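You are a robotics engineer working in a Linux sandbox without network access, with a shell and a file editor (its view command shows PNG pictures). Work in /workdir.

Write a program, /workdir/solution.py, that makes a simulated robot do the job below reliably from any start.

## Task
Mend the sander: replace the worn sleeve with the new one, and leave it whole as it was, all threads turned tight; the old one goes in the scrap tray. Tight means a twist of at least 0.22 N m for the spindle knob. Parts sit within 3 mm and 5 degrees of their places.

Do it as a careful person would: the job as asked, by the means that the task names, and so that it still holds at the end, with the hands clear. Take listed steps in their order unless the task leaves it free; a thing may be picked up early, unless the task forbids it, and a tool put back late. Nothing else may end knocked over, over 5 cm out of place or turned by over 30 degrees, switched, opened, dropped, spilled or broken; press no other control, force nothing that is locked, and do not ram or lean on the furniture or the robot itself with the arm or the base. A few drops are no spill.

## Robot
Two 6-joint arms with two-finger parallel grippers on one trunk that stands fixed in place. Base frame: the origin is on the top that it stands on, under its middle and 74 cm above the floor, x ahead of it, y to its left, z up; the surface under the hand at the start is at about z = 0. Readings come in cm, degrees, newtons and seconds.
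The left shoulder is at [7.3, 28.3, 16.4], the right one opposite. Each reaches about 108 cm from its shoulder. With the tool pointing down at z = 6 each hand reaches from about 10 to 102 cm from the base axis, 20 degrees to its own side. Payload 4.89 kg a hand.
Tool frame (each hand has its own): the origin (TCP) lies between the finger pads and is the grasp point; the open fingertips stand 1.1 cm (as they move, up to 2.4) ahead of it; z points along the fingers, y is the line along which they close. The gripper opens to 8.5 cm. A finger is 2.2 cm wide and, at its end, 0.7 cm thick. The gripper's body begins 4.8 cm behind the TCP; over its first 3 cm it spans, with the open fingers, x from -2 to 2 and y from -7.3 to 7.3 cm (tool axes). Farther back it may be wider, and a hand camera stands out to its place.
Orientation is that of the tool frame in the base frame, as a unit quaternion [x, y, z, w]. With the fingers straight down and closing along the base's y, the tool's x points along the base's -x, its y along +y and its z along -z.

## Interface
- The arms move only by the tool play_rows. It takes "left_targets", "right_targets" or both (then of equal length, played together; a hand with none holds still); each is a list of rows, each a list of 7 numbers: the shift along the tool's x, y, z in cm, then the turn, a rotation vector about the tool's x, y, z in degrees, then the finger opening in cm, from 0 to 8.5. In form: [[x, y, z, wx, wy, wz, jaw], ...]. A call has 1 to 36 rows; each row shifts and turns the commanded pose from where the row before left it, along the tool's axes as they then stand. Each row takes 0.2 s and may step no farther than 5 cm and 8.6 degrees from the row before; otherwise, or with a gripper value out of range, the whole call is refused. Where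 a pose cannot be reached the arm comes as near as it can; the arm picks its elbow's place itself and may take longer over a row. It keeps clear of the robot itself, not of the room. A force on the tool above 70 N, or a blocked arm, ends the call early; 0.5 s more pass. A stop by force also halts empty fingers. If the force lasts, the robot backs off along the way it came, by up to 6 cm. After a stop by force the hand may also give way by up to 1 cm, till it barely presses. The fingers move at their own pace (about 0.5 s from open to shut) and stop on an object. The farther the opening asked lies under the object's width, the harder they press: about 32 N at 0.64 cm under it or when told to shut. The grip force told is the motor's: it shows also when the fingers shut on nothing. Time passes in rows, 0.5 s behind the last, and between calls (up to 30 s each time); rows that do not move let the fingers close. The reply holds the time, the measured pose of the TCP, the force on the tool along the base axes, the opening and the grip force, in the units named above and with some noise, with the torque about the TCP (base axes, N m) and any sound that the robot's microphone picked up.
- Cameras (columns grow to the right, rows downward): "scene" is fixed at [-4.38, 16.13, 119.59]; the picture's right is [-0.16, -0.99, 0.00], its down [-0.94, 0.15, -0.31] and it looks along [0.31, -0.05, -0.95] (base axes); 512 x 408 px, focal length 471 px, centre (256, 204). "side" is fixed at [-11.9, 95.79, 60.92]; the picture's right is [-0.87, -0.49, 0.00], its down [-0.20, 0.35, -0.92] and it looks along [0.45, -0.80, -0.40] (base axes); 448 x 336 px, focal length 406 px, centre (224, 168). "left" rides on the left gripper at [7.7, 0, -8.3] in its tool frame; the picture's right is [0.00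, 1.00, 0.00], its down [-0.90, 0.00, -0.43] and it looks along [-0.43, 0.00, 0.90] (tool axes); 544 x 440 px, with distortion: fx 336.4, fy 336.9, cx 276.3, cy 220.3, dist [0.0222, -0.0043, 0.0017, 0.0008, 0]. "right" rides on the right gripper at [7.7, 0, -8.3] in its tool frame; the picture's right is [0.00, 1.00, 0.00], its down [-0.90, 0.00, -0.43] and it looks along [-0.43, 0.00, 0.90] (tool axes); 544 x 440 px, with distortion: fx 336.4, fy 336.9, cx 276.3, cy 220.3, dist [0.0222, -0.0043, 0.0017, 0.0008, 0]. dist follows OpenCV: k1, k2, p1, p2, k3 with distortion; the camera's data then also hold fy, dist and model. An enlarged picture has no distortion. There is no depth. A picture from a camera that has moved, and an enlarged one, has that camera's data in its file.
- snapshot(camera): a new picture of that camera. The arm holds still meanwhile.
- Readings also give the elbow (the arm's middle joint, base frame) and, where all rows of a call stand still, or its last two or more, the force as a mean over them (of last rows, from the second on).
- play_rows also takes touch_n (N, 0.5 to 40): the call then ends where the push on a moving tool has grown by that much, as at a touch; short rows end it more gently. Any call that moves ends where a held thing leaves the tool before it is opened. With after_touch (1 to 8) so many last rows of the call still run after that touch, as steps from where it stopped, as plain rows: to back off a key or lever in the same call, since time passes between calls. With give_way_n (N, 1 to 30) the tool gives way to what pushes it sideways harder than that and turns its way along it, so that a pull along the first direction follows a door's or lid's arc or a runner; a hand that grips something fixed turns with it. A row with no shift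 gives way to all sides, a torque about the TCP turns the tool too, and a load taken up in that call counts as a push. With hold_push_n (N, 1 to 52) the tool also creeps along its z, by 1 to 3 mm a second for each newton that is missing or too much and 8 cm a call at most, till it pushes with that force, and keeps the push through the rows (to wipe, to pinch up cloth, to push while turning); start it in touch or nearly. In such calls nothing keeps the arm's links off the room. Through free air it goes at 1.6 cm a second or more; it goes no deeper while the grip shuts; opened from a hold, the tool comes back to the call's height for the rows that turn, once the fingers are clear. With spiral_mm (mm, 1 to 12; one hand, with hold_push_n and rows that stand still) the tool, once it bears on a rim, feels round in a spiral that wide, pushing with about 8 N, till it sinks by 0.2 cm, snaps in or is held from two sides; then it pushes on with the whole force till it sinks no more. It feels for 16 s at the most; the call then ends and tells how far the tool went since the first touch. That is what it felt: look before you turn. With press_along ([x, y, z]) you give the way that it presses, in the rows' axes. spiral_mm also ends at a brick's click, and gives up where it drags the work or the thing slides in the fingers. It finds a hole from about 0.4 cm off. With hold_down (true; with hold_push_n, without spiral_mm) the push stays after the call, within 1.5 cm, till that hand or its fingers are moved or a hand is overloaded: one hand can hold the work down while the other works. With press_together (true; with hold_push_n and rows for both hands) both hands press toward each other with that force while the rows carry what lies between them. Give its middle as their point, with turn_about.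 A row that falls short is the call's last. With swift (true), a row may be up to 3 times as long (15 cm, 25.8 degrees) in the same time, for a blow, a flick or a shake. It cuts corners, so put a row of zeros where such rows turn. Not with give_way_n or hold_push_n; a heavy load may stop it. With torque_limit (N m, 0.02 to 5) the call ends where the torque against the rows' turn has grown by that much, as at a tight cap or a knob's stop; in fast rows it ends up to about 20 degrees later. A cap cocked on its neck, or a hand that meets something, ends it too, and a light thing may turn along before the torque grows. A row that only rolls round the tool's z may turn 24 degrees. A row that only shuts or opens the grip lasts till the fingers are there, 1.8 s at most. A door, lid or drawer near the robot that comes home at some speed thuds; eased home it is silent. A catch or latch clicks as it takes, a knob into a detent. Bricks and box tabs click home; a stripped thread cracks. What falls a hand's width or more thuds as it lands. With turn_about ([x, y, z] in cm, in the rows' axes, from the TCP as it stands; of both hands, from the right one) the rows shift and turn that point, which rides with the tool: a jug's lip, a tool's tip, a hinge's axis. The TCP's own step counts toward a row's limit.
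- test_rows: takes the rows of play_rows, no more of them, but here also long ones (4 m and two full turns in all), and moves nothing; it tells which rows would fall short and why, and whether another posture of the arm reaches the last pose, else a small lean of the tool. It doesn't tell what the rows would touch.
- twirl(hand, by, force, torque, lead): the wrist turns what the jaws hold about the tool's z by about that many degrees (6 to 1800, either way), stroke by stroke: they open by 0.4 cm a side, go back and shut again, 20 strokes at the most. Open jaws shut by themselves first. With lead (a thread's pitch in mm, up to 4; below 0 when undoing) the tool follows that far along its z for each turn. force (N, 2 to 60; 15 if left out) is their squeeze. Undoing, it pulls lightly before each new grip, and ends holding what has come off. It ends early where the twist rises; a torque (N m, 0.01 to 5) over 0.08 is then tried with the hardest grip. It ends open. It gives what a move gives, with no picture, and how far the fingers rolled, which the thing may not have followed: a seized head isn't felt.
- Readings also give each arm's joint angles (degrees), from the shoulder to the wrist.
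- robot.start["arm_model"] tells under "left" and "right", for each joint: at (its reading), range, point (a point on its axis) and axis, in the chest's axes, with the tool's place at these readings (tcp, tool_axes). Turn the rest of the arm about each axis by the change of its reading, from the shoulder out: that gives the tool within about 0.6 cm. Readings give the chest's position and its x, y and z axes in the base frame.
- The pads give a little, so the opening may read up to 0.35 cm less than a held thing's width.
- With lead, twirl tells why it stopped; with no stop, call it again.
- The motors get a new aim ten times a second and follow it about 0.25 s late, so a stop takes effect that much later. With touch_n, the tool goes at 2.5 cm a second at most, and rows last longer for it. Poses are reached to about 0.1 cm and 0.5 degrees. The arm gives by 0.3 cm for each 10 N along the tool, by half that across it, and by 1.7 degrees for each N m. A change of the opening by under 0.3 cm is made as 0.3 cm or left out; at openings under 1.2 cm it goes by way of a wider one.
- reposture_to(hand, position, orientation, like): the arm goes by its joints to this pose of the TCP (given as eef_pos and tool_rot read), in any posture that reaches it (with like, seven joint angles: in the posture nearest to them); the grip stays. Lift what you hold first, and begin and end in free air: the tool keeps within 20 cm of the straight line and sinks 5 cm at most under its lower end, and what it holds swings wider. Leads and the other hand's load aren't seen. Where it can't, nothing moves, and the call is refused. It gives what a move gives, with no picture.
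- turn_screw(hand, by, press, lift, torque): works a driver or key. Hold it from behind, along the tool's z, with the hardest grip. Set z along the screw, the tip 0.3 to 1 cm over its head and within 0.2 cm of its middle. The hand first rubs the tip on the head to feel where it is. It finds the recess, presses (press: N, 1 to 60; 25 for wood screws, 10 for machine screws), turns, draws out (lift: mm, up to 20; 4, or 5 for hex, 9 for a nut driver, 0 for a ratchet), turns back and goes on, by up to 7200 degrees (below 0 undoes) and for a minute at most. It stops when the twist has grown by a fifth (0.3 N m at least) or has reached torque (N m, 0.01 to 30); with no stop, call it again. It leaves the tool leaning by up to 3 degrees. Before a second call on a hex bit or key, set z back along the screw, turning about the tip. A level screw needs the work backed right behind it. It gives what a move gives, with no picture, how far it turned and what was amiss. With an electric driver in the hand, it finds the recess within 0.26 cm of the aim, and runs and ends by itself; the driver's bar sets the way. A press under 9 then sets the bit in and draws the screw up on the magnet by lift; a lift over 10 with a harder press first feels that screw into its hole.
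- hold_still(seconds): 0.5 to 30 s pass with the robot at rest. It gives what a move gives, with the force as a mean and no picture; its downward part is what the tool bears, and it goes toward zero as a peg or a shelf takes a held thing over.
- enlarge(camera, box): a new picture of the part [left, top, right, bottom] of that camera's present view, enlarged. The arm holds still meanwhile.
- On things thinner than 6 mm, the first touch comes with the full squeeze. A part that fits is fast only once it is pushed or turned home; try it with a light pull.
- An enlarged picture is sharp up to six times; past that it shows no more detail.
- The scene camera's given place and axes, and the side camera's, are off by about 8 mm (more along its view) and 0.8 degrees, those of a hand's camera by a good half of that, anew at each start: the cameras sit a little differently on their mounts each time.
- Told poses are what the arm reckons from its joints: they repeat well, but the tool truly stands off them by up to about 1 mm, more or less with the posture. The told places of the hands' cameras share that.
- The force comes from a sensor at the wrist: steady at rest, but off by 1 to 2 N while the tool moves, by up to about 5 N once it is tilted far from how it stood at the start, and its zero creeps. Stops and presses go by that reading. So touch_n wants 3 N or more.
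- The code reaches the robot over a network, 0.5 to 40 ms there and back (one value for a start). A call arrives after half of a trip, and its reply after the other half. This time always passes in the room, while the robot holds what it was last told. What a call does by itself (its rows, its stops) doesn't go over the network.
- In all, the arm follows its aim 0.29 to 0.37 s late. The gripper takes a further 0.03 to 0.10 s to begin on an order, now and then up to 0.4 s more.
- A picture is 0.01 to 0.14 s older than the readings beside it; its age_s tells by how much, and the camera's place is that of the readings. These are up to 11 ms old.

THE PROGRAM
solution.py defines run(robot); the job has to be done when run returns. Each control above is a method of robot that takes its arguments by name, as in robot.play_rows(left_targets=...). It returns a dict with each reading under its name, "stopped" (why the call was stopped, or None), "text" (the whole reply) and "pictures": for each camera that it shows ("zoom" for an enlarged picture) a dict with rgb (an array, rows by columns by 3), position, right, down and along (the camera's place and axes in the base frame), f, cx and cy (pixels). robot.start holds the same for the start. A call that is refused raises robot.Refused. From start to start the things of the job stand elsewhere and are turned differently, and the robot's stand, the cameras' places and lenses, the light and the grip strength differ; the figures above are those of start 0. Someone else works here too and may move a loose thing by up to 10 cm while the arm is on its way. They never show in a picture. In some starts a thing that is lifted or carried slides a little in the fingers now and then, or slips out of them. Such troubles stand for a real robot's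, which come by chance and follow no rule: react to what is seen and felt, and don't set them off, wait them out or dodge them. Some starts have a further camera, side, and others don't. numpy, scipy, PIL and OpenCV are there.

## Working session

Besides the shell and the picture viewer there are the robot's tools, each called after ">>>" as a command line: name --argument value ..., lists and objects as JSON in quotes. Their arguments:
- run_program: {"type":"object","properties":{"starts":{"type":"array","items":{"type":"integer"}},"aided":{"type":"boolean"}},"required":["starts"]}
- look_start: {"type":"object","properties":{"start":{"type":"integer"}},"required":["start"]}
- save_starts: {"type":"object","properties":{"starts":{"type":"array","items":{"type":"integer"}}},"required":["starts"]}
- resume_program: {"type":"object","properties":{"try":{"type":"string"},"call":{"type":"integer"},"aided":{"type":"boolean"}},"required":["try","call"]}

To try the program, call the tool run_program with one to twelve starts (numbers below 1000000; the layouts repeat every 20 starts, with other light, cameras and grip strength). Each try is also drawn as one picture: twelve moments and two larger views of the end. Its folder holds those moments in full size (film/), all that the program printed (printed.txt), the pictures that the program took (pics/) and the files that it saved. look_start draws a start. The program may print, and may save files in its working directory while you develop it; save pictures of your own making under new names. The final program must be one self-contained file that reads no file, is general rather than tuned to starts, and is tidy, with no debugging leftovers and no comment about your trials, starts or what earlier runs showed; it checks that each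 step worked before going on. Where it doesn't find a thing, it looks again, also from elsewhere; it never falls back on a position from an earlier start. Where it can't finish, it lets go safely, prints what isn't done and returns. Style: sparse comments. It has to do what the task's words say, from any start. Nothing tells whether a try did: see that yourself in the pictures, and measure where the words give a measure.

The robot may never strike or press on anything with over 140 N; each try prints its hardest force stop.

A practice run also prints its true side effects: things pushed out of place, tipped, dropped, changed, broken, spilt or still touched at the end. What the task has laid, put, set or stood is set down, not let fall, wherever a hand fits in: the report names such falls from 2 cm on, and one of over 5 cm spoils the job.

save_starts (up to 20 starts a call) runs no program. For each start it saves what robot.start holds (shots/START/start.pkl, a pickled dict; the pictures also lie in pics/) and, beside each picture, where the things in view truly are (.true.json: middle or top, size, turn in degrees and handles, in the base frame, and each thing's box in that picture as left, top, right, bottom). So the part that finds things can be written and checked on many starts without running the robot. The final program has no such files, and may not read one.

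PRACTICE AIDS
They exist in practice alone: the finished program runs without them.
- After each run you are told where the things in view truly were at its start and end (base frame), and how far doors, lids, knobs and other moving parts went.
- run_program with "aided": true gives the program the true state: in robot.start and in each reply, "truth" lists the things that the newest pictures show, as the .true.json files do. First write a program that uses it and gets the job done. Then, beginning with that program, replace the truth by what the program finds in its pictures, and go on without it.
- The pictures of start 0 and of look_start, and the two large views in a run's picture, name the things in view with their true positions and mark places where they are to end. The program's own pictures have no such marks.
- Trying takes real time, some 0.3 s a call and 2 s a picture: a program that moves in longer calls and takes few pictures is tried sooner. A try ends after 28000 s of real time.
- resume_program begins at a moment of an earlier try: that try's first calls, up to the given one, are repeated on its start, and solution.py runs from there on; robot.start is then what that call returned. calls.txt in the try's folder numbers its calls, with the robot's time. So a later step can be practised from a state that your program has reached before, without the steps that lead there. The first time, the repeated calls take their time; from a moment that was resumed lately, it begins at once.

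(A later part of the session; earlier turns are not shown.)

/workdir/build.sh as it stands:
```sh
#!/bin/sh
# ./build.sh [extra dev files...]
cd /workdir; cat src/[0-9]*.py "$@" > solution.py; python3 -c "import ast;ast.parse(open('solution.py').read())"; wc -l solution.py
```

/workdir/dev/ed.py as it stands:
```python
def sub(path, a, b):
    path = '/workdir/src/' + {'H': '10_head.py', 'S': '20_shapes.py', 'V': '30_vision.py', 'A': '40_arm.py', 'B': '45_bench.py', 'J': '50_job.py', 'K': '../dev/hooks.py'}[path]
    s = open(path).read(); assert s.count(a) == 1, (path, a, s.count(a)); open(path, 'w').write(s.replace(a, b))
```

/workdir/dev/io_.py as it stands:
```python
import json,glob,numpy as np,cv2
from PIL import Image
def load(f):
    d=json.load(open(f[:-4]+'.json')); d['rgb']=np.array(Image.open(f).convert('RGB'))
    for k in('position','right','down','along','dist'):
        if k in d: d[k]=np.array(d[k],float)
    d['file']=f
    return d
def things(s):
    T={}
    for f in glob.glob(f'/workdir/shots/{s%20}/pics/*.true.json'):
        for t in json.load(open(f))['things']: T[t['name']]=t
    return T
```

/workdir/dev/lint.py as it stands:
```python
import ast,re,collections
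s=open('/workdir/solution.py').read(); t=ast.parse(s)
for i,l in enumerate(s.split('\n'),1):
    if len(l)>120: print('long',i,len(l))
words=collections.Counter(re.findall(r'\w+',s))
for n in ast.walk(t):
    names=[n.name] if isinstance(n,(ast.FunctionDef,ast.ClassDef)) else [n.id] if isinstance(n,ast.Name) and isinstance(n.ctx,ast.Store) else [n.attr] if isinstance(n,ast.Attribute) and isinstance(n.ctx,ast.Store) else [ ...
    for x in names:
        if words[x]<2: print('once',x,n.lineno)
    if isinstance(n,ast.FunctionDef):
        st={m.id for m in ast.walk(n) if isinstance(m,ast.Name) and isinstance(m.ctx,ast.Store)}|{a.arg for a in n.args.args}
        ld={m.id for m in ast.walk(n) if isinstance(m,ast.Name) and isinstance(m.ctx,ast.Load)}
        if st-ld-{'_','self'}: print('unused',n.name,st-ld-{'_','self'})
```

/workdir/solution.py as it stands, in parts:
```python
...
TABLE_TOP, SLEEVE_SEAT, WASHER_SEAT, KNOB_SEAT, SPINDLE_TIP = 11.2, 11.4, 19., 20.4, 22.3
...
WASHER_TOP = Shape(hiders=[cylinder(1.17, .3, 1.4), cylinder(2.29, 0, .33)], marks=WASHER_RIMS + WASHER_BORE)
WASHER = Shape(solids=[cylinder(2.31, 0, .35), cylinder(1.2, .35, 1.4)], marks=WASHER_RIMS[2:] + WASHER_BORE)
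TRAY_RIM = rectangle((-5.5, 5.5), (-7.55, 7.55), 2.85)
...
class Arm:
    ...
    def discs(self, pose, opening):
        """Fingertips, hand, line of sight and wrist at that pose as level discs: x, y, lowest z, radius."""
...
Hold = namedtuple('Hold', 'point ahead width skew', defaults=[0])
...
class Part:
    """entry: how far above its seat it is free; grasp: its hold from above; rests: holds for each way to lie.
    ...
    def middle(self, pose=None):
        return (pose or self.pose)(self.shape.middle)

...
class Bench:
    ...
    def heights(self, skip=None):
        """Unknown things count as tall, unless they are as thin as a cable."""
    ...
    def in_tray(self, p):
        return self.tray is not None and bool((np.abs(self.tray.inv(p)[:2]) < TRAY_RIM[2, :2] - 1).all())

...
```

```bash
cd /workdir && sed -n 331,640p src/50_job*
```

```text
            turn = turned(Rotation.from_matrix(part.pose.R @ before.R.T).as_rotvec() * UP)
            tool = Pose(part.pose(part.hold.point) + turn @ (tool.p - before(part.hold.point)), turn @ tool.R)
        aim = part.middle()
        arm.go(tool @ Pose(-4.5 * UP), fine=True)
        if arm.feel(4.4 * tool.R[:, 2], 6, step=.5):
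            raise Lost("something is in the fingers' way")
        arm.go(tool, fine=True)
        if not (part.seated or self.confirm(arm, part, close=True) or part.askew) or norm(part.middle() - aim) > .5:
            raise Lost('it has moved')
        self.close_on(arm, part)

    def pick(self, part, arms):
        for arm, part.hold in itertools.product(arms, part.holds()):
            self.use(arm)
            if part is self.knob and part.seated:
                place = part.pose(part.grasp.point)
                tool = tool_pose(place, arm.heading(place) - MAX_TWIST)
            else:
                grasps = [tool for tool in part.grasps(self.bench.level(part.middle()))
                          if not self.bench.astride_tray(arm.discs(tool, part.opened), part)]
                tool = self.roomiest(arm, grasps, part, cost=part.awkwardness)
            if tool:
                part.tried.append(tool)
                self.take(arm, part, tool)
                self.draw_off(arm) if part.seated else arm.go(arm.pose.moved(2 * UP), step=1)
                self.inspect(arm)
                return arm
        raise Lost('the hands find no way to it')

    def draw_off(self, arm):
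        part = arm.held
        if part is self.knob:
            self.unscrew(arm)
        elif arm.feel(2.5 * UP, 12, step=.5):
            self.inspect(arm)
            raise Setback('it is stuck')
        if part is self.worn and self.drum_came_along(arm):
            raise Setback('the drum came up with it')
        arm.go(arm.pose.moved((part.seat + part.entry + 1 - self.inspect(arm).p[2]) * UP), step=1.5)
        part.seated = False
        if part is self.guard:
            arm.go(arm.pose.moved(10 * arm.sander.R[:, 0]))

    def drum_came_along(self, arm):
        """The spindle's end shows inside the half-drawn sleeve, unless the drum hides it."""
        arm.go(arm.pose.moved((SLEEVE_SEAT + 4.8 - self.inspect(arm).p[2]) * UP), step=1.5)
        view = arm.look(zoom_on=arm.sander(SPINDLE_TIP * UP))
        end, around = (view.sample(view.tones['light'], view.project(arm.sander(circle(r, SPINDLE_TIP)))[None])
                       for r in (.2, .8))
        return np.percentile(end, 75) - np.median(around) < .5

    def places(self, arm, radius):
        """Free spots for the held part: near, with room round them, and off the other parts' ways to the spindle."""
        part, bench = arm.held, self.bench
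        heights = bench.heights(skip=part)
        room, from_tall = (cv2.distanceTransform((heights < limit).astype(np.uint8), cv2.DIST_L2, 5) - radius
                           for limit in (1, bench.TALL))
        from_base, spots = norm(bench.xy - arm.base), (bench.xy - bench.sander.p[:2]) @ [1, 1j]
        cost = norm(bench.xy - part.middle()[:2]) + .3 * np.maximum(from_base - 45, 0)
        cost += 2 * np.maximum((20 if part.small or part.askew else 15) - from_tall, 0)
        cost += 3 * np.maximum(-spots.imag * np.sign(arm.base[1]), 0)
        cost -= 3 * np.minimum(room, 8) if part.askew else 1.5 * np.minimum(room, 6)
        for other in self.parts:
            if other is not part and other.pose and not other.seated:
                spot = (other.middle() - bench.sander.p)[:2] @ [1, 1j]
                apart = np.abs(np.angle(spots / spot)) * np.minimum(np.abs(spots), abs(spot))
                cost += 2 * np.maximum(8 + other.shape.size / 2 - apart, 0)
        cramped = (room < 1.5) | (from_base < 29) | (bench.xy[..., 0] < 17) | (norm(bench.xy) < 24)
        cost[cramped | (from_base > 72)] = np.inf
        while np.isfinite(cost.min()):
            xy = bench.xy[np.unravel_index(cost.argmin(), cost.shape)]
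            cost[norm(bench.xy - xy) < 4] = np.inf
            yield xy

    def free_place(self, arm):
        """A pose on the bench for the held part, as upright as the hand can make it."""
        part = arm.held
        for attitude, most in itertools.product(part.attitudes(arm.pose, arm.grip), (1.5, 10)):
            radius = norm(((part.whole.points - part.whole.middle) @ attitude.T)[:, :2]).max()
            for xy in itertools.islice(self.places(arm, radius), 25):
                tool = self.roomiest(arm, self.holding(arm, xy, 0, attitude), part, most)
                if tool:
                    return tool @ arm.grip
        raise Failed(f'there is no room on the bench for the {part.name}')

    def holding(self, arm, xy, level, attitude=np.eye(3)):
        """Poses of the tool that rest the held part on that level, so turned that it can be taken from above."""
        poses = (resting(arm.held.whole, rot('z', yaw) @ attitude, xy, level) for yaw in ALL_YAWS)
        return [pose @ arm.grip.inv for pose in poses if arm.held.is_round or pose.tilt > 12
                or abs(arm.twist(tool_pose(pose.p, pose.yaw + 180))) < MAX_TWIST - 20]

    def set_down(self, arm, place):
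        part = arm.held
        self.reach(arm, place.moved(3 * UP) @ arm.grip.inv)
        self.inspect(arm)
        arm.go(place.moved(1.2 * UP) @ arm.grip.inv, step=1)
        arm.feel(-(2.3 if part.askew else 1.8) * UP, 3.5, step=.3)
        if abs(self.bench.clearance(part, self.inspect(arm))) > (1.2 if part.askew else .45):
            self.bench.avoid(part.middle())
            arm.go(arm.pose.moved(3 * UP))
            raise Setback('it does not stand on the surface')
        self.release(arm)
        if part.askew or not self.confirm(arm, part):
            self.search(part, part.middle())

    def release(self, arm):
        arm.let_go(arm.held.opened)
        arm.back_off()

    def lay_aside(self, arm):
        self.set_down(arm, self.free_place(arm))

    def scrap(self, arm):
        bench, attitude = self.bench, self.worn.attitudes(arm.pose, arm.grip)[-1]
        for _ in range(4):
            tool = self.roomiest(arm, self.holding(arm, bench.tray.p[:2], .4, attitude), self.worn)
            if not tool:
                raise Setback('the tray is out of reach')
            self.reach(arm, tool.moved(6 * UP))
            turn, aim = (tool @ arm.grip).R, bench.tray.p
            self.inspect(arm)
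            pose, support = fit([self.glance(arm)], [TRAY], bench.tray, (1, 1, .1, 0, 0, 5), (20, 12, 8, 5, 3, 2))
            if support > .5:
                bench.tray = pose
            else:
                self.find_tray()
            if norm(bench.tray.p - aim) < 1:
                break
        self.set_down(arm, resting(WORN_SLEEVE, turn, bench.tray.p[:2], .4))
        if self.worn.leans or not bench.in_tray(self.worn.middle()):
            raise Setback('it is not well in the tray')

    def slide_on(self, arm):
        """Lower the held part onto its seat; the knob only as far as the thread's start."""
        part, sander = arm.held, arm.sander
        seat = sander.moved(part.seat * UP)
        if part.is_round:
            tool = self.roomiest(arm, self.holding(arm, seat.p[:2], part.seat + part.entry), part)
            if not tool:
                raise Setback('the spindle is out of reach')
            yaw = arm.heading(seat.p) + MAX_TWIST if part is self.knob else tool.yaw
            seat = Pose(seat.p, rot('z', yaw - arm.grip.inv.yaw))
        entry = seat.moved(part.entry * UP)
        if part is self.guard:
            self.reach(arm, entry.moved(sander.R @ [10, 0, 1]) @ arm.grip.inv)
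            self.inspect(arm)
            arm.go(entry.moved(UP) @ arm.grip.inv, step=2)
        else:
            self.reach(arm, entry.moved(1.5 * UP) @ arm.grip.inv)
        for nudge in NUDGES:
            self.inspect(arm)
            arm.go(entry.moved(at(nudge, 0)) @ arm.grip.inv, step=1, fine=True)
            arm.feel(-(part.entry + .4) * UP, 4.5, step=.4)
            height = self.inspect(arm).p[2] - seat.p[2]
            if height < (1.25 if part is self.knob else .22):
                part.seated = True
                return
            arm.go(arm.pose.moved((part.entry - height) * UP), step=1)
        raise Setback('it does not go onto its seat')

    def refit(self, arm):
        part = arm.held
        self.slide_on(arm)
        if part is self.knob:
            self.screw_in(arm)
        self.release(arm)
        if part is not self.washer:
            seat = arm.sander.moved(part.seat * UP)
            pose, support = fit([self.spindle_hidden(arm.look(), part, seat)], [part.shape], part.pose,
                                (.3, .3, .3, 1, 1, 2))
            if support < .4 or norm(pose.p - seat.p) > .3 or pose.tilt > 4:
                raise Lost('it did not stay on its seat')

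    # ---- the knob's thread

    def regrip(self, arm, twist, height):
        """Open, roll to that twist of the wrist and shut again on the knob, which stands so high above its seat."""
        self.knob.pose = arm.sander.moved((KNOB_SEAT + height) * UP)
        place = self.knob.pose(self.knob.grasp.point)
        arm.let_go(4.4)
        arm.roll(twist - arm.twist(arm.pose))
        arm.go(tool_pose(place, arm.heading(place) + twist), fine=True)
        self.close_on(arm, self.knob)

    def unscrew(self, arm):
        stroke = 2 * MAX_TWIST
        for _ in range(14):
            arm.roll(stroke, rise=PITCH * stroke / 360)
            height = self.inspect(arm).p[2] - KNOB_SEAT
            if height > .5 and not arm.feel(.6 * UP, 5, step=.15):
                return
            self.regrip(arm, -MAX_TWIST, height)
        raise Failed('the knob does not come off')

    def screw_in(self, arm):
        for _ in range(16):
            height = self.inspect(arm).p[2] - KNOB_SEAT
            stroke, idle = arm.twist(arm.pose) + MAX_TWIST, arm.read('moment')[2]
            pace = 23.5 if height > .3 else 8
            if arm.roll(-stroke, rise=-PITCH * stroke / 360, pace=pace, torque_limit=.12):
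                while arm.twist(arm.pose) > 2 - MAX_TWIST:
                    torque = arm.read('moment')[2] - idle
                    if torque > TIGHT:
                        if self.inspect(arm).p[2] - KNOB_SEAT > .2:
                            raise Setback('it is tight before it is home')
                        return
                    arm.roll(-1.5 if torque > .06 else -8)
            self.regrip(arm, MAX_TWIST, self.inspect(arm).p[2] - KNOB_SEAT)
        raise Failed('the knob does not tighten')

    # ---- the whole

    def put_back(self, arm):
        """Be rid of the held part: on its seat if it is still on the sander, else on the bench."""
        part = arm.held
        if part.seated:
            arm.feel(-((arm.pose @ arm.grip).p[2] - part.seat + .3) * UP, 4.5)
            self.inspect(arm)
            self.release(arm)
        else:
            self.lay_aside(arm)

    def recover(self, part):
        """Get to where the hand is empty and it is known where the part is, and whatever it may have hit."""
        arm = self.active
        if arm.held:
            self.put_back(arm)
        elif part.lost_at is not None:
            arm.set_jaw(part.opened)
            if norm(arm.pose.p - part.lost_at) < 15:
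                arm.back_off()
            self.search(part, part.lost_at)
            fell, part.lost_at = part.lost_at[2] > part.middle()[2] + 3, None
            for other in self.parts:
                if fell and other is not part and not other.seated and norm(other.middle() - part.middle()) < 15:
                    self.search(other, other.middle())

    def handle(self, part, deliver, arms):
        for _ in range(10):
            try:
                self.recover(part)
                arm = self.pick(part, arms)
                if not part.askew or part is self.worn and not part.leans:
                    return deliver(arm)
                self.lay_aside(arm)
            except Setback as trouble:
                print(f'{part.name}: {trouble}; trying again')
                arm = self.active
                if isinstance(trouble, Lost):
                    part.lost_at = part.middle(arm.pose @ arm.grip if arm.held else None)
                    arm.held = arm.grip = None
        raise Failed(f'the {part.name} could not be handled')

    def nearest(self, point):
        return sorted(self.arms, key=lambda arm: norm(arm.base - point[:2]))

    def prepare(self):
        views = self.find_sander()
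        self.bench.note(views[0])
        views += itertools.islice(self.lookouts(self.active), 1, 3)
        self.search(self.new, None, views)
        self.find_tray(views)
        self.bench.settle()

    def take_knob_off(self, arms):
        self.use(arms[0])
        self.study_sander(arms[0])
        self.handle(self.knob, self.lay_aside, arms)

    def scrap_worn_sleeve(self):
        try:
            self.handle(self.worn, self.scrap, self.nearest(self.bench.tray.p))
        except Failed:
            if self.active.held or not (self.worn.pose and self.bench.in_tray(self.worn.middle())):
                raise
            print('The worn sleeve fell into the tray and is left as it lies.')

    def steps(self):
        yield 'find the sander, the new sleeve and the tray', self.prepare
        arms = self.nearest(self.new.pose.p)
        yield 'take the guard off', lambda: self.handle(self.guard, self.lay_aside, arms)
        yield 'take the knob off', lambda: self.take_knob_off(arms)
        yield 'take the washer off', lambda: self.handle(self.washer, self.lay_aside, arms)
        yield 'scrap the worn sleeve', self.scrap_worn_sleeve
        for part in (self.new, self.washer, self.knob, self.guard):
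            yield f'fit the {part.name}', lambda: self.handle(part, self.refit, arms)

    def lower(self, arm):
        arm.feel(-arm.pose.p[2] * UP, 4.5)
        self.release(arm)


def run(robot):
    job, troubles = Job(robot), (Failed, Setback, robot.Refused)
    try:
        for name, step in job.steps():
            step()
        print('The sander is mended.')
    except troubles as trouble:
        print(f'Not done: {name} and what follows ({trouble}).')
    arm = job.active or job.arms[0]
    for way_out in (job.put_back, job.lower):
        with contextlib.suppress(*troubles):
            if arm.held:
                way_out(arm)
    with contextlib.suppress(*troubles):
        job.park(arm)
```

```bash
cd /workdir && cp -r src dev/src_backup_0030 && PYTHONPATH=dev python3 - <<'E'
from ed import sub
sub('B', """        heights[cv2.morphologyEx(unknown.astype(np.uint8), cv2.MORPH_OPEN, np.ones((5, 5), np.uint8)) > 0] = self.TALL
""", """        bulky = cv2.morphologyEx(unknown.astype(np.uint8), cv2.MORPH_OPEN, np.ones((5, 5), np.uint8))
        heights[bulky > 0] = self.TALL
""")
sub('B', """        return any(tip[2] < TRAY_RIM[0, 2] and self.in_tray(tip) != self.in_tray(part.middle()) for tip in discs[:2, :3])
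""", """        inside = self.in_tray(part.middle())
        return any(tip[2] < TRAY_RIM[0, 2] and self.in_tray(tip) != inside for tip in discs[:2, :3])
""")
E
./build.sh && awk 'length>120{print FILENAME": "FNR": "length}' solution.py; python3 dev/lint.py; cat dev/hooks.py; cat dev/x_slip.py
```

```text
1513 solution.py
solution.py: 901: 121
long 901 121
once run 1499
once __call__ 43
once __matmul__ 46


# ======== dev hooks (not part of the final program)
import pickle as _pk, traceback as _tb
np.set_printoptions(precision=2, suppress=True, linewidth=200)
_LOG = []; _V = []; _T = {}; _J = []
def _t(): return _J[0].arms[0].readings['t'] if _J else 0
def _log(*a): _LOG.append('%6.1f ' % _t() + ' '.join(str(x) for x in a))
def _pp(p): return 'None' if p is None else '%s y%.1f t%.1f' % (p.p, p.yaw, p.tilt)
class _R:
    def __init__(s, r): s.r = r; s.n = 0; s.start = r.start; s.Refused = r.Refused
    def __getattr__(s, k):
        def f(**kw):
            s.n += 1
            o = getattr(s.r, k)(**kw)
            if k in ('snapshot', 'enlarge'):
                _T.clear(); _T.update({t['name']: t for t in o.get('truth', [])})
            elif k == 'play_rows':
                h = 'right' if 'right_targets' in kw else 'left'
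                ex = [l[:160] for l in o['text'].split('\n') if not l.startswith(('left_', 'right_', 'chest', 't:', 'right joints', 'left joints', 'stopped in', 'head pan'))]
                rows = kw[h + '_targets']
                _LOG.append('%6.1f    #%d %s n%d %s p%s F%s M%.3f op%s g%s %s %s' % (o['t'], s.n, h[0], len(rows), {a: b for a, b in kw.items() if 'targets' not in a} or '', o[h + '_eef_pos'], o[h + '_force'], o[h + '_moment'][2], o[h + '_opening'], o[h + '_grasp_force'], (o['stopped'] or '')[-50:], ex or ''))
            elif k == 'test_rows' and 'fall short' in o['text']: _log('   #%d cannot' % s.n, o['text'][:200].replace('\n', ' '))
            return o
        return f
_look = Arm.look
def _look2(s, zoom_on=None):
    v = _look(s, zoom_on); v.n = s.robot.n
    _V.append(dict(n=v.n, hand=s.hand, zoom=zoom_on is not None, tool=(v.tool.p, v.tool.R), opening=float(s.read('opening')), mount=(s.camera.mount.p, s.camera.mount.R), cast=s.camera.cast, truth=dict(_T), fits=[]))
    return v
Arm.look = _look2
_NAMES = {id(GUARD): 'spindle guard', id(KNOB): 'spindle knob', id(KNOB_TOP): 'spindle knob', id(WASHER): 'collar washer', id(WASHER_TOP): 'collar washer', id(NEW_SLEEVE): 'new sleeve', id(WORN_SLEEVE): 'worn sleeve', id(TRAY): 'scrap'}
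_fit = fit
def fit(views, shapes, pose, slack, *a, **kw):
    p, sup = _fit(views, shapes, pose, slack, *a, **kw)
    name = _NAMES.get(id(shapes[0]), 'sander'); who = _tb.extract_stack(limit=2)[0].name; err = ''
    rec = [r for r in _V if r['n'] == views[0].n][0]
    rec['fits'].append((name, who, (pose.p, pose.R), (p.p, p.R), float(sup)))
    t = rec['truth'].get(name)
    if t and 'centre' in t: err = 'ERR %s tilt %s' % (p(shapes[0].middle) - t['centre'], t['tilt'])
    if name == 'sander': err = 'mount %s %s' % (views[0].camera.mount.p, Rotation.from_matrix(views[0].camera.mount.R).as_rotvec(degrees=True))
    _log('  fit', who, name, 'v%d' % views[0].n, 'sup %.2f' % sup, _pp(p), 'd', p.p - pose.p, err)
    return p, sup
def _wrap(name):
    f = getattr(Job, name)
    def g(s, *a, **k):
        _log('>', name, *[getattr(x, 'name', None) or getattr(x, 'hand', None) or (_pp(x) + ' pitch %.0f' % x.pitch if isinstance(x, Pose) else x if isinstance(x, np.ndarray) else '') for x in a])
        o = f(s, *a, **k)
        if isinstance(o, (Pose, bool, np.bool_)): _log('<', name, _pp(o) if isinstance(o, Pose) else o)
        if name == 'free_place': _MAPS.append(s.bench.heights())
        return o
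    setattr(Job, name, g)
_MAPS = []
_roomiest = Job.roomiest
def _roomiest2(s, arm, poses, part, most=np.inf, **k):
    o = _roomiest(s, arm, poses, part, most, **k)
    if most == np.inf:
        _MAPS.append(s.bench.heights(skip=part))
        _log('  roomiest', arm.hand, part.name, len(poses), 'map', len(_MAPS) - 1, o and 'yaw %.0f pitch %.0f twist %.0f crowd %.1f' % (o.yaw, o.pitch, arm.twist(o), s.bench.crowding(_MAPS[-1], arm.discs(o, part.opened))))
    return o
Job.roomiest = _roomiest2
for _n in 'study_sander search find_tray take draw_off drum_came_along free_place set_down scrap slide_on screw_in unscrew examine on_spindle put_back'.split():
    if hasattr(Job, _n): _wrap(_n)
_init = Job.__init__
def _init2(s, r): _init(s, r); _J[:] = [s]
Job.__init__ = _init2
_print = print
def print(*a): _log('PRINT', *a); _print('%.0fs' % _t(), *a)
_run = run
def run(robot):
    try: _run(_R(robot))
    except Exception: _log(_tb.format_exc()); _print(_tb.format_exc()[-900:])
    finally:
        open('log.txt', 'w').write('\n'.join(_LOG) + '\n'); _pk.dump(dict(views=_V, maps=_MAPS), open('views.pkl', 'wb'))

# ======== experiment: let a chosen part fall out of the fingers on a chosen carry
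_PLAN = [('guard', 0), ('knob', 0), ('washer', 0), ('worn sleeve', 0), ('new sleeve', 0), ('washer', 1), ('knob', 1), ('guard', 1)]
_S = dict(todo=[], left=None, picks={})
_pick = Job.pick
def _pick2(job, part, arms):
    _S['left'] = None
    arm = _pick(job, part, arms)
    back = int(job.new.seated)
    if (part.name, back) in _S['todo'] and not part.askew:
        _S['todo'].remove((part.name, back)); _S['left'] = _rng.uniform(0.5, 18 if part is job.guard else 36)
    return arm
Job.pick = _pick2
_play = Arm.play
def _play2(arm, rows, **limits):
    if arm.held and _S['left'] is not None and not arm.held.seated:
        for k, r in enumerate(rows):
            _S['left'] -= norm(r[:3])
            if _S['left'] < 0:
                _S['left'] = None
                tail = [list(r) for r in (rows[k:k + 2] + [[0] * 7] * 2)[:2]]
                for r in tail: r[6] = min(8.5, arm.held.hold.width + 1)
                try: _play(arm, rows[:k] + tail)
                except Lost: pass
                _play(arm, [[0] * 6 + [arm.jaw]])
                _log('DROP', arm.held.name, 'at', arm.pose.p)
                raise Lost('injected drop at %s' % (arm.pose @ arm.grip).p.round())
    return _play(arm, rows, **limits)
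Arm.play = _play2
_search = Job.search
def _search2(job, part, near, views=()):
    try: _search(job, part, near, views)
    finally:
        t = _T.get(_NAMES[id(part.shape)])
        if not views and (not t or not part.pose or norm(part.middle() - t['centre']) > .6 or abs(t['tilt']) > 5): _print('   ', part.name, 'true', t and (t['centre'], t['tilt']), 'found', part.pose and (part.middle().round(1), round(part.pose.tilt)), 'seated' * part.seated)
Job.search = _search2
_run2 = run
def run(robot):
    global _rng
    _rng = np.random.default_rng(int(abs(robot.start['right_eef_pos'][0] * 100) + robot.start['pictures']['left']['rgb'].sum()))
    _S['todo'] = [_PLAN[i] for i in _rng.permutation(8)[:_N_DROPS]]
    _run2(robot)
_N_DROPS = 2
```

```bash
cd /workdir && PYTHONPATH=dev python3 - <<'E'
from ed import sub
sub('J', """    washer = Part('washer', WASHER_TOP, WASHER_SEAT, 3.7, Hold((0, 0, 2.9), 0, 2.35), whole=WASHER, likeness=.42, rests={
        ('y', 0): [Hold((0, 0, 1.5), 1.9, 2.35)], ('y', 30): disc, ('y', 150): disc, ('y', 180): disc})
""", """    washer = Part('washer', WASHER_TOP, WASHER_SEAT, 3.7, Hold((0, 0, 2.9), 0, 2.35),
                  {('y', 0): [Hold((0, 0, 1.5), 1.9, 2.35)], ('y', 30): disc, ('y', 150): disc, ('y', 180): disc},
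                  whole=WASHER, likeness=.42)
""")
E
./build.sh && awk 'length>120{print FILENAME": "FNR": "length}' solution.py; python3 dev/lint.py; cp solution.py dev/clean_0030.py; ./build.sh dev/hooks.py dev/x_slip.py
```

```text
1514 solution.py
once run 1500
once __call__ 43
once __matmul__ 46
1631 solution.py
```

>>> run_program --starts '[60,61,62,63,64,65,66,67,68,69,70,71]' --aided true

```text
start 60: the program ran to its end; ended at 635 s after 551 calls; force stops 0; side effects: none; picture: runs/028_start60/film.png
truly, at the start (base frame, cm): new sleeve middle [27.1, -17.8, 3.8], turned -77.0 degrees; collar washer middle [23.2, 6.0, 19.7], turned -90.0 degrees; spindle guard middle [25.9, 6.0, 19.0], turned -90.0 degrees; spindle knob middle [23.2, 6.0, 21.6], turned -90.0 degrees; worn sleeve middle [23.2, 6.0, 15.2], turned -90.0 degrees; scrap top [25.2, 31.0, 0.4], turned -87.0 degrees; leaflet middle [55.3, 41.1, 13.3], turned -85.0 degrees
truly, at the end (base frame, cm): new sleeve middle [23.2, 6.0, 15.2], turned -48.0 degrees; collar washer middle [23.2, 6.0, 19.7], turned -176.0 degrees; spindle guard middle [25.9, 6.1, 19.0], turned -91.0 degrees; spindle knob middle [23.2, 6.0, 21.6], turned 53.0 degrees; worn sleeve middle [25.2, 31.1, 4.2], turned -37.0 degrees; leaflet middle [55.3, 41.1, 13.3], turned -85.0 degrees
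66s guard: injected drop at [41.  1. 10.]; trying again
344s worn sleeve: injected drop at [24. 13. 18.]; trying again
400s new sleeve: it has moved; trying again
629s The sander is mended.

start 61: the program ran to its end; ended at 627 s after 535 calls; force stops 0; side effects: none; picture: runs/028_start61/film.png
truly, at the start (base frame, cm): new sleeve middle [38.7, -21.4, 3.8], turned -102.0 degrees; collar washer middle [28.2, -4.0, 19.7], turned -90.0 degrees; spindle guard middle [30.9, -4.0, 19.0], turned -90.0 degrees; worn sleeve middle [28.2, -4.0, 15.2], turned -90.0 degrees; scrap top [30.2, 21.0, 0.4], turned -87.0 degrees; wood stain tin middle [63.7, -53.0, 5.9], turned -54.0 degrees
truly, at the end (base frame, cm): new sleeve middle [28.2, -4.0, 15.2], turned 34.0 degrees; collar washer middle [28.2, -4.0, 19.7], turned -84.0 degrees; spindle guard middle [30.9, -4.0, 19.0], turned -91.0 degrees; spindle knob middle [28.2, -4.0, 21.6], turned 81.0 degrees; worn sleeve middle [30.3, 21.0, 4.2], turned -60.0 degrees; scrap top [30.2, 21.0, 0.4], turned -87.0 degrees; leaflet middle [52.5, 33.8, 13.3], turned -97.0 degrees
243s washer: injected drop at [ 33. -25.   9.]; trying again
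584s guard: injected drop at [47. -7.  7.]; trying again
622s The sander is mended.

start 62: the program ran to its end; ended at 604 s after 537 calls; force stops 0; side effects: none; picture: runs/028_start62/film.png
truly, at the start (base frame, cm): new sleeve middle [19.3, -21.0, 3.8], turned 95.0 degrees; collar washer middle [23.2, 6.0, 19.7], turned -90.0 degrees; spindle guard middle [25.9, 6.0, 19.0], turned -90.0 degrees; spindle knob middle [23.2, 6.0, 21.6], turned -90.0 degrees; worn sleeve middle [23.2, 6.0, 15.2], turned -90.0 degrees; scrap top [25.2, 31.0, 0.4], turned -87.0 degrees
truly, at the end (base frame, cm): new sleeve middle [23.1, 6.0, 15.2], turned 122.0 degrees; collar washer middle [23.2, 6.1, 19.7], turned -85.0 degrees; spindle guard middle [26.0, 5.9, 19.0], turned -90.0 degrees; spindle knob middle [23.2, 6.0, 21.6], turned 128.0 degrees; worn sleeve middle [25.2, 30.9, 4.2], turned -48.0 degrees; scrap top [25.2, 31.0, 0.4], turned -87.0 degrees; leaflet middle [53.8, 46.0, 13.3], turned -88.0 degrees
224s washer: injected drop at [ 24. -13.   3.]; trying again
360s new sleeve: injected drop at [22. -0. 22.]; trying again
599s The sander is mended.

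start 63: the program ran to its end; ended at 716 s after 583 calls; force stops 0; side effects: none; picture: runs/028_start63/film.png
truly, at the start (base frame, cm): new sleeve middle [40.6, -38.6, 3.8], turned -49.0 degrees; collar washer middle [33.2, -4.0, 19.7], turned -90.0 degrees; spindle guard middle [35.9, -4.0, 19.0], turned -90.0 degrees; spindle knob middle [33.2, -4.0, 21.6], turned -90.0 degrees; worn sleeve middle [33.2, -4.0, 15.2], turned -90.0 degrees; scrap top [35.2, 21.0, 0.4], turned -87.0 degrees
truly, at the end (base frame, cm): new sleeve middle [33.2, -4.0, 15.2], turned 10.0 degrees; collar washer middle [33.2, -4.1, 19.7], turned -129.0 degrees; spindle guard middle [56.9, -8.0, 7.8], turned -104.0 degrees; spindle knob middle [37.0, -16.3, 1.5], turned 165.0 degrees; worn sleeve middle [35.2, 20.9, 4.2], turned -62.0 degrees
69s guard: injected drop at [53. -5.  9.]; trying again
392s knob: injected drop at [33. -4. 24.]; trying again
    knob true ([37.0, -16.3, 1.5], 62) found (array([ 37.1, -16.3,   1.5]), 62) 
552s knob: the hands find no way to it; trying again
    knob true ([37.0, -16.3, 1.5], 62) found (array([ 37.1, -16.3,   1.6]), 62) 
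572s knob: the hands find no way to it; trying again
    knob true ([37.0, -16.3, 1.5], 62) found (array([ 37.2, -16.2,   1.4]), 62) 
592s knob: the hands find no way to it; trying again
    knob true ([37.0, -16.3, 1.5], 62) found (array([ 37.2, -16.2,   1.5]), 62) 
614s knob: the hands find no way to it; trying again
    knob true ([37.0, -16.3, 1.5], 62) found (array([ 37.1, -16.2,   1.4]), 61) 
634s knob: the hands find no way to it; trying again
    knob true ([37.0, -16.3, 1.5], 62) found (array([ 37.1, -16.2,   1.5]), 62) 
654s knob: the hands find no way to it; trying again
    knob true ([37.0, -16.3, 1.5], 62) found (array([ 37.2, -16.3,   1.5]), 62) 
674s knob: the hands find no way to it; trying again
    knob true ([37.0, -16.3, 1.5], 62) found (array([ 37.1, -16.2,   1.5]), 62) 
695s knob: the hands find no way to it; trying again
    knob true ([37.0, -16.3, 1.5], 62) found (array([ 37.2, -16.3,   1.5]), 62) 
716s knob: the hands find no way to it; trying again
716s Not done: fit the knob and what follows (the knob could not be handled).

start 64: the program ran to its end; ended at 761 s after 654 calls; force stops 0; side effects: none; picture: runs/028_start64/film.png
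truly, at the start (base frame, cm): new sleeve middle [42.9, -13.6, 3.8], turned 4.0 degrees; collar washer middle [33.2, 11.0, 19.7], turned -90.0 degrees; spindle guard middle [35.9, 11.0, 19.0], turned -90.0 degrees; spindle knob middle [33.2, 11.0, 21.6], turned -90.0 degrees; worn sleeve middle [33.2, 11.0, 15.2], turned -90.0 degrees; scrap top [35.2, 36.0, 0.4], turned -87.0 degrees; leaflet middle [64.4, 37.4, 13.3], turned -95.0 degrees
truly, at the end (base frame, cm): new sleeve middle [33.2, 11.0, 15.2], turned 36.0 degrees; collar washer middle [33.2, 11.0, 19.7], turned -96.0 degrees; spindle guard middle [36.0, 11.0, 19.0], turned -90.0 degrees; spindle knob middle [33.2, 11.0, 21.6], turned -9.0 degrees; worn sleeve middle [35.3, 36.0, 4.2], turned -45.0 degrees; scrap top [35.2, 36.0, 0.4], turned -87.0 degrees
302s new sleeve: injected drop at [ 43. -13.   9.]; trying again
405s knob: injected drop at [40.  6. 15.]; trying again
    knob true None found (array([36.6, -3.2,  1.3]), 179) 
    guard true None found (array([ 29. , -13. ,   7.8]), 0) 
    knob true ([39.1, -30.6, 1.6], 90) found (array([ 39.1, -30.4,   1.7]), 91) 
755s The sander is mended.

start 65: the program ran to its end; ended at 640 s after 553 calls; force stops 0; side effects: none; picture: runs/028_start65/film.png
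truly, at the start (base frame, cm): new sleeve middle [38.8, -45.2, 3.8], turned -10.0 degrees; collar washer middle [28.2, -9.0, 19.7], turned -90.0 degrees; spindle guard middle [30.9, -9.0, 19.0], turned -90.0 degrees; spindle knob middle [28.2, -9.0, 21.6], turned -90.0 degrees; worn sleeve middle [28.2, -9.0, 15.2], turned -90.0 degrees; scrap top [30.2, 16.0, 0.4], turned -87.0 degrees; wood stain tin middle [63.7, -58.0, 5.9], turned -54.0 degrees
truly, at the end (base frame, cm): new sleeve middle [28.2, -9.1, 15.2], turned 50.0 degrees; collar washer middle [28.2, -9.0, 19.7], turned -95.0 degrees; spindle guard middle [30.9, -9.0, 19.0], turned -91.0 degrees; spindle knob middle [28.2, -9.0, 21.6], turned 53.0 degrees; worn sleeve middle [30.1, 16.0, 4.2], turned -29.0 degrees; scrap top [30.2, 16.0, 0.4], turned -87.0 degrees
70s guard: injected drop at [ 47. -10.   9.]; trying again
    guard true ([50.4, -27.3, 3.5], 102) found (array([ 50.4, -27.2,   3.5]), 102) 
593s guard: injected drop at [ 54. -13.   9.]; trying again
635s The sander is mended.

start 66: the program ran to its end; ended at 764 s after 700 calls; force stops 0; side effects: none; picture: runs/028_start66/film.png
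truly, at the start (base frame, cm): new sleeve middle [43.3, -22.9, 3.8], turned -113.0 degrees; collar washer middle [33.2, -4.0, 19.7], turned -90.0 degrees; spindle guard middle [35.9, -4.0, 19.0], turned -90.0 degrees; spindle knob middle [33.2, -4.0, 21.6], turned -90.0 degrees; worn sleeve middle [33.2, -4.0, 15.2], turned -90.0 degrees; scrap top [35.2, 21.0, 0.4], turned -87.0 degrees; leaflet middle [57.9, 30.2, 13.3], turned -78.0 degrees; scrap tray middle [35.2, 21.0, 1.5], turned -87.0 degrees
truly, at the end (base frame, cm): new sleeve middle [33.2, -4.1, 15.2], turned -72.0 degrees; collar washer middle [33.2, -3.9, 19.7], turned 176.0 degrees; spindle guard middle [35.9, -4.0, 19.0], turned -90.0 degrees; spindle knob middle [33.2, -4.0, 21.6], turned -96.0 degrees; worn sleeve middle [35.2, 21.0, 4.2], turned -62.0 degrees; scrap top [35.2, 21.0, 0.4], turned -87.0 degrees
68s guard: injected drop at [52. -8.  9.]; trying again
212s knob: injected drop at [ 31. -17.  13.]; trying again
    knob true ([33.4, -8.9, 12.8], 90) found (array([33.4, -8.8, 12.9]), 90) 
    knob true ([30.7, -25.0, 1.6], 90) found (array([ 30.7, -24.9,   1.8]), 90) 
332s knob: something is in the fingers' way; trying again
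    knob true ([30.7, -25.0, 1.6], 90) found (array([ 30.7, -25. ,   1.8]), 89) 
545s washer: it slipped out of the fingers; trying again
759s The sander is mended.

start 67: the program ran to its end; ended at 624 s after 582 calls; force stops 0; side effects: none; picture: runs/028_start67/film.png
truly, at the start (base frame, cm): new sleeve middle [28.6, -15.9, 3.8], turned 172.0 degrees; collar washer middle [33.2, 1.0, 19.7], turned -90.0 degrees; spindle guard middle [35.9, 1.0, 19.0], turned -90.0 degrees; spindle knob middle [33.2, 1.0, 21.6], turned -90.0 degrees; worn sleeve middle [33.2, 1.0, 15.2], turned -90.0 degrees; scrap top [35.2, 26.0, 0.4], turned -87.0 degrees; leaflet middle [62.1, 36.8, 13.3], turned -75.0 degrees; scrap tray middle [35.2, 26.0, 1.5], turned -87.0 degrees
truly, at the end (base frame, cm): new sleeve middle [33.2, 1.0, 15.2], turned -169.0 degrees; collar washer middle [33.3, 0.9, 19.7], turned -115.0 degrees; spindle guard middle [35.9, 1.0, 19.0], turned -90.0 degrees; spindle knob middle [33.2, 1.0, 21.6], turned -122.0 degrees; worn sleeve middle [35.2, 26.0, 4.2], turned -42.0 degrees; scrap top [35.2, 26.0, 0.4], turned -87.0 degrees
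182s knob: injected drop at [38. -8. 13.]; trying again
    knob true ([42.3, -6.8, 12.7], 62) found (array([42.2, -6.8, 12.6]), 62) 
270s washer: injected drop at [33. -2. 24.]; trying again
387s new sleeve: it has moved; trying again
618s The sander is mended.

start 68: the program ran to its end; ended at 605 s after 543 calls; force stops 0; side effects: none; picture: runs/028_start68/film.png
truly, at the start (base frame, cm): new sleeve middle [29.9, -18.4, 3.8], turned -45.0 degrees; collar washer middle [23.2, 1.0, 19.7], turned -90.0 degrees; spindle guard middle [25.9, 1.0, 19.0], turned -90.0 degrees; spindle knob middle [23.2, 1.0, 21.6], turned -90.0 degrees; worn sleeve middle [23.2, 1.0, 15.2], turned -90.0 degrees; scrap top [25.2, 26.0, 0.4], turned -87.0 degrees; leaflet middle [51.3, 30.4, 13.3], turned -80.0 degrees
truly, at the end (base frame, cm): new sleeve middle [23.3, 1.0, 15.2], turned -12.0 degrees; collar washer middle [23.2, 1.0, 19.7], turned -110.0 degrees; spindle guard middle [26.0, 1.0, 19.0], turned -90.0 degrees; spindle knob middle [23.2, 1.0, 21.6], turned -51.0 degrees; worn sleeve middle [25.2, 26.0, 4.2], turned -49.0 degrees; scrap top [25.2, 26.0, 0.4], turned -87.0 degrees; leaflet middle [51.3, 30.4, 13.3], turned -80.0 degrees
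188s knob: injected drop at [ 30. -10.  13.]; trying again
339s new sleeve: injected drop at [ 30. -18.   7.]; trying again
600s The sander is mended.

start 69: the program ran to its end; ended at 1832 s after 1224 calls; force stops 0; side effects: none; picture: runs/028_start69/film.png
truly, at the start (base frame, cm): new sleeve middle [14.5, -22.1, 3.8], turned 126.0 degrees; collar washer middle [23.2, -4.0, 19.7], turned -90.0 degrees; spindle guard middle [25.9, -4.0, 19.0], turned -90.0 degrees; spindle knob middle [23.2, -4.0, 21.6], turned -90.0 degrees; worn sleeve middle [23.2, -4.0, 15.2], turned -90.0 degrees; scrap top [25.2, 21.0, 0.4], turned -87.0 degrees
truly, at the end (base frame, cm): new sleeve middle [14.5, -22.1, 3.8], turned 126.0 degrees; collar washer middle [23.2, -4.0, 19.7], turned -90.0 degrees; spindle guard middle [30.9, -26.1, 7.8], turned -119.0 degrees; spindle knob middle [34.2, -21.4, 1.6], turned 73.0 degrees; worn sleeve middle [23.2, -4.0, 15.2], turned -90.0 degrees; scrap top [25.2, 21.0, 0.4], turned -87.0 degrees; leaflet middle [46.4, 27.5, 13.3], turned -92.0 degrees
192s knob: injected drop at [31. -8. 16.]; trying again
    knob true ([34.2, -21.4, 1.6], 90) found (array([ 34.2, -21.4,   1.7]), 91) 
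432s knob: the hands find no way to it; trying again
    knob true ([34.2, -21.4, 1.6], 90) found (array([ 34.3, -21.3,   1.8]), 90) 
453s knob: the hands find no way to it; trying again
    knob true ([34.2, -21.4, 1.6], 90) found (array([ 34.3, -21.4,   1.6]), 91) 
475s knob: the hands find no way to it; trying again
    knob true ([34.2, -21.4, 1.6], 90) found (array([ 34.2, -21.4,   1.7]), 89) 
843s knob: the hands find no way to it; trying again
    knob true ([34.2, -21.4, 1.6], 90) found (array([ 32.4, -29.8,   1.7]), 93) 
920s knob: it has moved; trying again
    knob true ([34.2, -21.4, 1.6], 90) found (array([ 34.2, -21.4,   1.6]), 90) 
1235s knob: the hands find no way to it; trying again
    knob true ([34.2, -21.4, 1.6], 90) found (array([ 34.3, -21.4,   1.6]), 88) 
1503s knob: the hands find no way to it; trying again
    knob true ([34.2, -21.4, 1.6], 90) found (array([ 34.3, -21.4,   1.7]), 90) 
1810s knob: the hands find no way to it; trying again
    knob true ([34.2, -21.4, 1.6], 90) found (array([ 34.3, -21.4,   1.6]), 91) 
1832s knob: the hands find no way to it; trying again
1832s Not done: take the knob off and what follows (the knob could not be handled).

start 70: the program ran to its end; ended at 1318 s after 1009 calls; force stops 0; side effects: none; picture: runs/028_start70/film.png
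truly, at the start (base frame, cm): new sleeve middle [39.1, -28.4, 3.8], turned 163.0 degrees; collar washer middle [28.2, -4.0, 19.7], turned -90.0 degrees; spindle guard middle [30.9, -4.0, 19.0], turned -90.0 degrees; spindle knob middle [28.2, -4.0, 21.6], turned -90.0 degrees; worn sleeve middle [28.2, -4.0, 15.2], turned -90.0 degrees; scrap top [30.2, 21.0, 0.4], turned -87.0 degrees
truly, at the end (base frame, cm): new sleeve middle [28.2, -4.0, 15.2], turned -167.0 degrees; collar washer middle [28.2, -4.0, 19.7], turned -129.0 degrees; spindle guard middle [52.1, -8.9, 7.8], turned -105.0 degrees; spindle knob middle [1.7, -22.4, 1.5], turned -61.0 degrees; worn sleeve middle [29.9, 21.0, 2.5], turned 110.0 degrees; scrap top [30.2, 21.0, 0.4], turned -87.0 degrees; leaflet middle [55.1, 33.9, 13.3], turned -87.0 degrees
276s worn sleeve: injected drop at [29.  2. 24.]; trying again
    worn sleeve true ([28.8, 2.1, 13.3], 90) found (array([28.8,  2. , 13.4]), 90) 
    worn sleeve true ([29.9, 21.0, 2.5], 90) found (array([29.8, 21.1,  2.4]), 88) 
722s knob: injected drop at [ 28. -11.  22.]; trying again
    knob true ([1.7, -22.4, 1.5], 59) found None 
1312s Not done: fit the knob and what follows (the knob is nowhere to be seen).

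start 71: the program ran to its end; ended at 661 s after 498 calls; force stops 0; side effects: sp worn was dropped, not set down; picture: runs/028_start71/film.png
truly, at the start (base frame, cm): new sleeve middle [30.1, -21.1, 3.8], turned -37.0 degrees; collar washer middle [23.2, -4.0, 19.7], turned -90.0 degrees; spindle guard middle [25.9, -4.0, 19.0], turned -90.0 degrees; spindle knob middle [23.2, -4.0, 21.6], turned -90.0 degrees; worn sleeve middle [23.2, -4.0, 15.2], turned -90.0 degrees; scrap top [25.2, 21.0, 0.4], turned -87.0 degrees; wood stain tin middle [58.7, -53.0, 5.9], turned -54.0 degrees
truly, at the end (base frame, cm): rubber drum middle [23.2, -4.0, 15.2], turned -90.0 degrees; new sleeve middle [30.1, -21.1, 3.8], turned -37.0 degrees; collar washer middle [47.0, -27.0, 0.7], turned 173.0 degrees; spindle guard middle [48.0, -14.0, 7.8], turned -120.0 degrees; spindle knob middle [36.1, -27.0, 1.2], turned 13.0 degrees; worn sleeve middle [30.4, 9.7, 2.1], turned -113.0 degrees; scrap top [25.2, 21.0, 0.4], turned -87.0 degrees; leaflet middle [45.9, 28.2, 13.3], turned -92.0 degrees
261s worn sleeve: injected drop at [25. 15.  9.]; trying again
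    worn sleeve true ([30.4, 9.7, 2.1], 90) found (array([30.3,  9.7,  2.1]), 91) 
436s worn sleeve: the hands find no way to it; trying again
    worn sleeve true ([30.4, 9.7, 2.1], 90) found (array([30.4,  9.7,  2.1]), 90) 
481s worn sleeve: the hands find no way to it; trying again
    worn sleeve true ([30.4, 9.7, 2.1], 90) found (array([30.4,  9.7,  2.1]), 90) 
502s worn sleeve: the hands find no way to it; trying again
    worn sleeve true ([30.4, 9.7, 2.1], 90) found (array([30.4,  9.7,  2.2]), 88) 
523s worn sleeve: the hands find no way to it; trying again
    worn sleeve true ([30.4, 9.7, 2.1], 90) found (array([30.4,  9.7,  2.1]), 90) 
560s worn sleeve: the hands find no way to it; trying again
    worn sleeve true ([30.4, 9.7, 2.1], 90) found (array([30.4,  9.7,  2.2]), 88) 
581s worn sleeve: the hands find no way to it; trying again
    worn sleeve true ([30.4, 9.7, 2.1], 90) found (array([30.8, 10. ,  3.2]), 70) 
618s worn sleeve: the hands find no way to it; trying again
    worn sleeve true ([30.4, 9.7, 2.1], 90) found (array([30.4,  9.7,  2.1]), 90) 
639s worn sleeve: the hands find no way to it; trying again
    worn sleeve true ([30.4, 9.7, 2.1], 90) found (array([30.4,  9.7,  2.1]), 90) 
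661s worn sleeve: the hands find no way to it; trying again
661s Not done: scrap the worn sleeve and what follows (the worn sleeve could not be handled).
```

```bash
cd /workdir && ls runs | tail -14 && wc -l solution.py && cat dev/sec.sh && cat dev/maps.py && cat dev/dbg.py | head -80
```

```text
027_start96
027_start97
028_start60
028_start61
028_start62
028_start63
028_start64
028_start65
028_start66
028_start67
028_start68
028_start69
028_start70
028_start71
1631 solution.py
#!/bin/sh
# sec.sh run 'start regex' 'end regex'
awk -v a="$2" -v b="$3" '$0~a{f=1} f&&n++>0&&b!=""&&$0~b{exit} f{print}' runs/$1/log.txt | grep -v recognise | sed 's/es on the row.*//' | cut -c1-${W:-150}
exec(open('/workdir/dev/dbg.py').read())
ims=[];L=[]
for a in sys.argv[1:]:
    run,_,k=a.partition(':'); d=pickle.load(open(f'/workdir/runs/{run}/views.pkl','rb')); h=d['maps'][int(k or -1)]
    im=np.dstack([np.clip(h*9,0,255)]*3).astype(np.uint8); im[h==0]=(60,120,60); im[h==1.5]=(90,90,140)
    im[10::10,::2]=0; im[::2,::10]=0
    s=[f for r in d['views'] for f in r['fits'] if f[0]=='sander'][-1][3][0]
    im[int(s[0]+52),::3]=(255,0,0)
    ims.append(cv2.resize(im[::-1,::-1],None,fx=2.6,fy=2.6,interpolation=cv2.INTER_NEAREST)); L.append(a)
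sheet(ims,3,labels=L)
import sys,glob; sys.path.insert(0,'/workdir/dev')
from io_ import *
for f in sorted(glob.glob('/workdir/src/[1-4]*.py')): exec(compile(open(f).read(),f,'exec'))
CAM_IN_TOOL=Pose([7.7,0,-8.3],Rotation.from_matrix(np.c_[[0,1,0],[-.903,0,-.4296],[-.4296,0,.903]]).as_matrix())
def view(f,cam,opening=8.5):
    p=load(f)
    told=Pose(p['position'],Rotation.from_matrix(np.c_[p['right'],p['down'],p['along']]).as_matrix())
    v=View(p,cam,told@CAM_IN_TOOL.inv,opening); v.file=f; return v
def overlay(v,shapes,pose,crop=None,scale=2,clear=False):
    im=cv2.resize(np.clip(v.rgb,0,255).astype(np.uint8),None,fx=scale,fy=scale,interpolation=cv2.INTER_CUBIC)
    if clear:
        c=cv2.resize(v.clear,None,fx=scale,fy=scale,interpolation=cv2.INTER_NEAREST)
        cs,_=cv2.findContours(c,cv2.RETR_LIST,cv2.CHAIN_APPROX_NONE);cv2.drawContours(im,cs,-1,(0,255,255),1)
    allp=[]
    for s in shapes:
        for P,N,t,sg in expected_edges(v,s,pose):
            uv=v.project(P);allp.append(uv)
            off,w=find_edges(v,P,N,t,sg,3)
            for (a,b),o,ww in zip(uv,off,w):
                cv2.circle(im,(int((a+.5)*scale-.5+.5),int((b+.5)*scale-.5+.5)),1 if scale>1.5 else 0,(0,255,0) if abs(o)<1.2 and ww>.5 else (0,80,255),-1)
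    if crop and allp:
        a=np.concatenate(allp);m=((a.min(0)+a.max(0))/2*scale).astype(int)
        x0=int(np.clip(m[0]-crop//2,0,max(0,im.shape[1]-crop)));y0=int(np.clip(m[1]-crop//2,0,max(0,im.shape[0]-crop)))
        im=im[y0:y0+crop,x0:x0+crop]
    return im
def sheet(ims,cols,out='/tmp/m.png',labels=None):
    h=max(i.shape[0] for i in ims);w=max(i.shape[1] for i in ims)
    M=np.zeros((h*((len(ims)+cols-1)//cols),w*min(cols,len(ims)),3),np.uint8)
    for k,i in enumerate(ims):
        M[k//cols*h:k//cols*h+i.shape[0],k%cols*w:k%cols*w+i.shape[1]]=i
        if labels: cv2.putText(M,str(labels[k]),(k%cols*w+3,k//cols*h+14),0,.45,(255,255,0))
    Image.fromarray(M).save(out)
def pics(run,kind='*'): return sorted(glob.glob(f'/workdir/runs/{run}/pics/*_{kind}.png'))
np.set_printoptions(precision=3,suppress=True,linewidth=170)
import pickle
class RunViews:
    """Views of a run, by call number."""
    def __init__(s,run):
        s.run=run; s.d=pickle.load(open(f'/workdir/runs/{run}/views.pkl','rb')); s.recs=s.d['views']
        s.files=[f for f in sorted(glob.glob(f'/workdir/runs/{run}/pics/*.png'),key=lambda f:int(f.split('/')[-1].split('_')[0])) if not f.split('/')[-1].startswith('000')]
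        s.byfile={}
        cand=[(f,json.load(open(f[:-4]+'.json'))) for f in s.files if f.endswith(('_zoom.png','_left.png','_right.png'))]
        k=0
        for r in s.recs:
            eye=Pose(*r['tool'])@CAM_IN_TOOL
            kind='zoom' if r['zoom'] else r['hand']
            j=k
            while j<len(cand) and not(cand[j][0].endswith(kind+'.png') and norm(np.array(cand[j][1]['position'])-eye.p)<.15): j+=1
            if j<len(cand): r['file']=cand[j][0]; k=j+1
        s.n={r['n']:r for r in s.recs}
    def view(s,n):
        r=s.n[n]; p=load(r['file']); cam=Camera(p['rgb']); cam.cast=r['cast']; cam.mount=Pose(*r['mount'])
        v=View(p,cam,Pose(*r['tool']),r['opening']); v.n=n; v.rec=r; return v
import re
def drops(run):
    """[(part name, truth name, [view numbers])] after each DROP line"""
    R=RunViews(run); L=open(f'/workdir/runs/{run}/log.txt').read().split('\n'); out=[]; last=0; cur=None
    TN={'guard':'spindle guard','knob':'spindle knob','washer':'collar washer'}
    for l in L:
        m=re.search(r'#(\d+)',l)
        if m: last=int(m.group(1))
        m=re.search(r'DROP (.*) at',l)
        if m: cur=[m.group(1),TN.get(m.group(1),m.group(1)),last,9999]; out.append(cur)
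        if cur and cur[3]==9999 and re.search(r'> (take|study)|PRINT',l): cur[3]=last+3
    return R,[(a,b,[r['n'] for r in R.recs if lo<r['n']<=hi and 'file' in r]) for a,b,lo,hi in out]
def crop(v,c,size,out=260):
    u=v.project(np.array(c,float)); r=size*v.f/v.eye.inv(np.array(c,float))[2]/2
    M=np.array([[out/2/r,0,out/2-u[0]*out/2/r],[0,out/2/r,out/2-u[1]*out/2/r]])
    return lambda im: cv2.warpAffine(im,M,(out,out),flags=cv2.INTER_CUBIC)
def u8(v): return np.clip(v.rgb,0,255).astype(np.uint8)
RUNS16=['016_start%d'%s for s in (1,3,4,9,26,27,28,31,32,35)]
```

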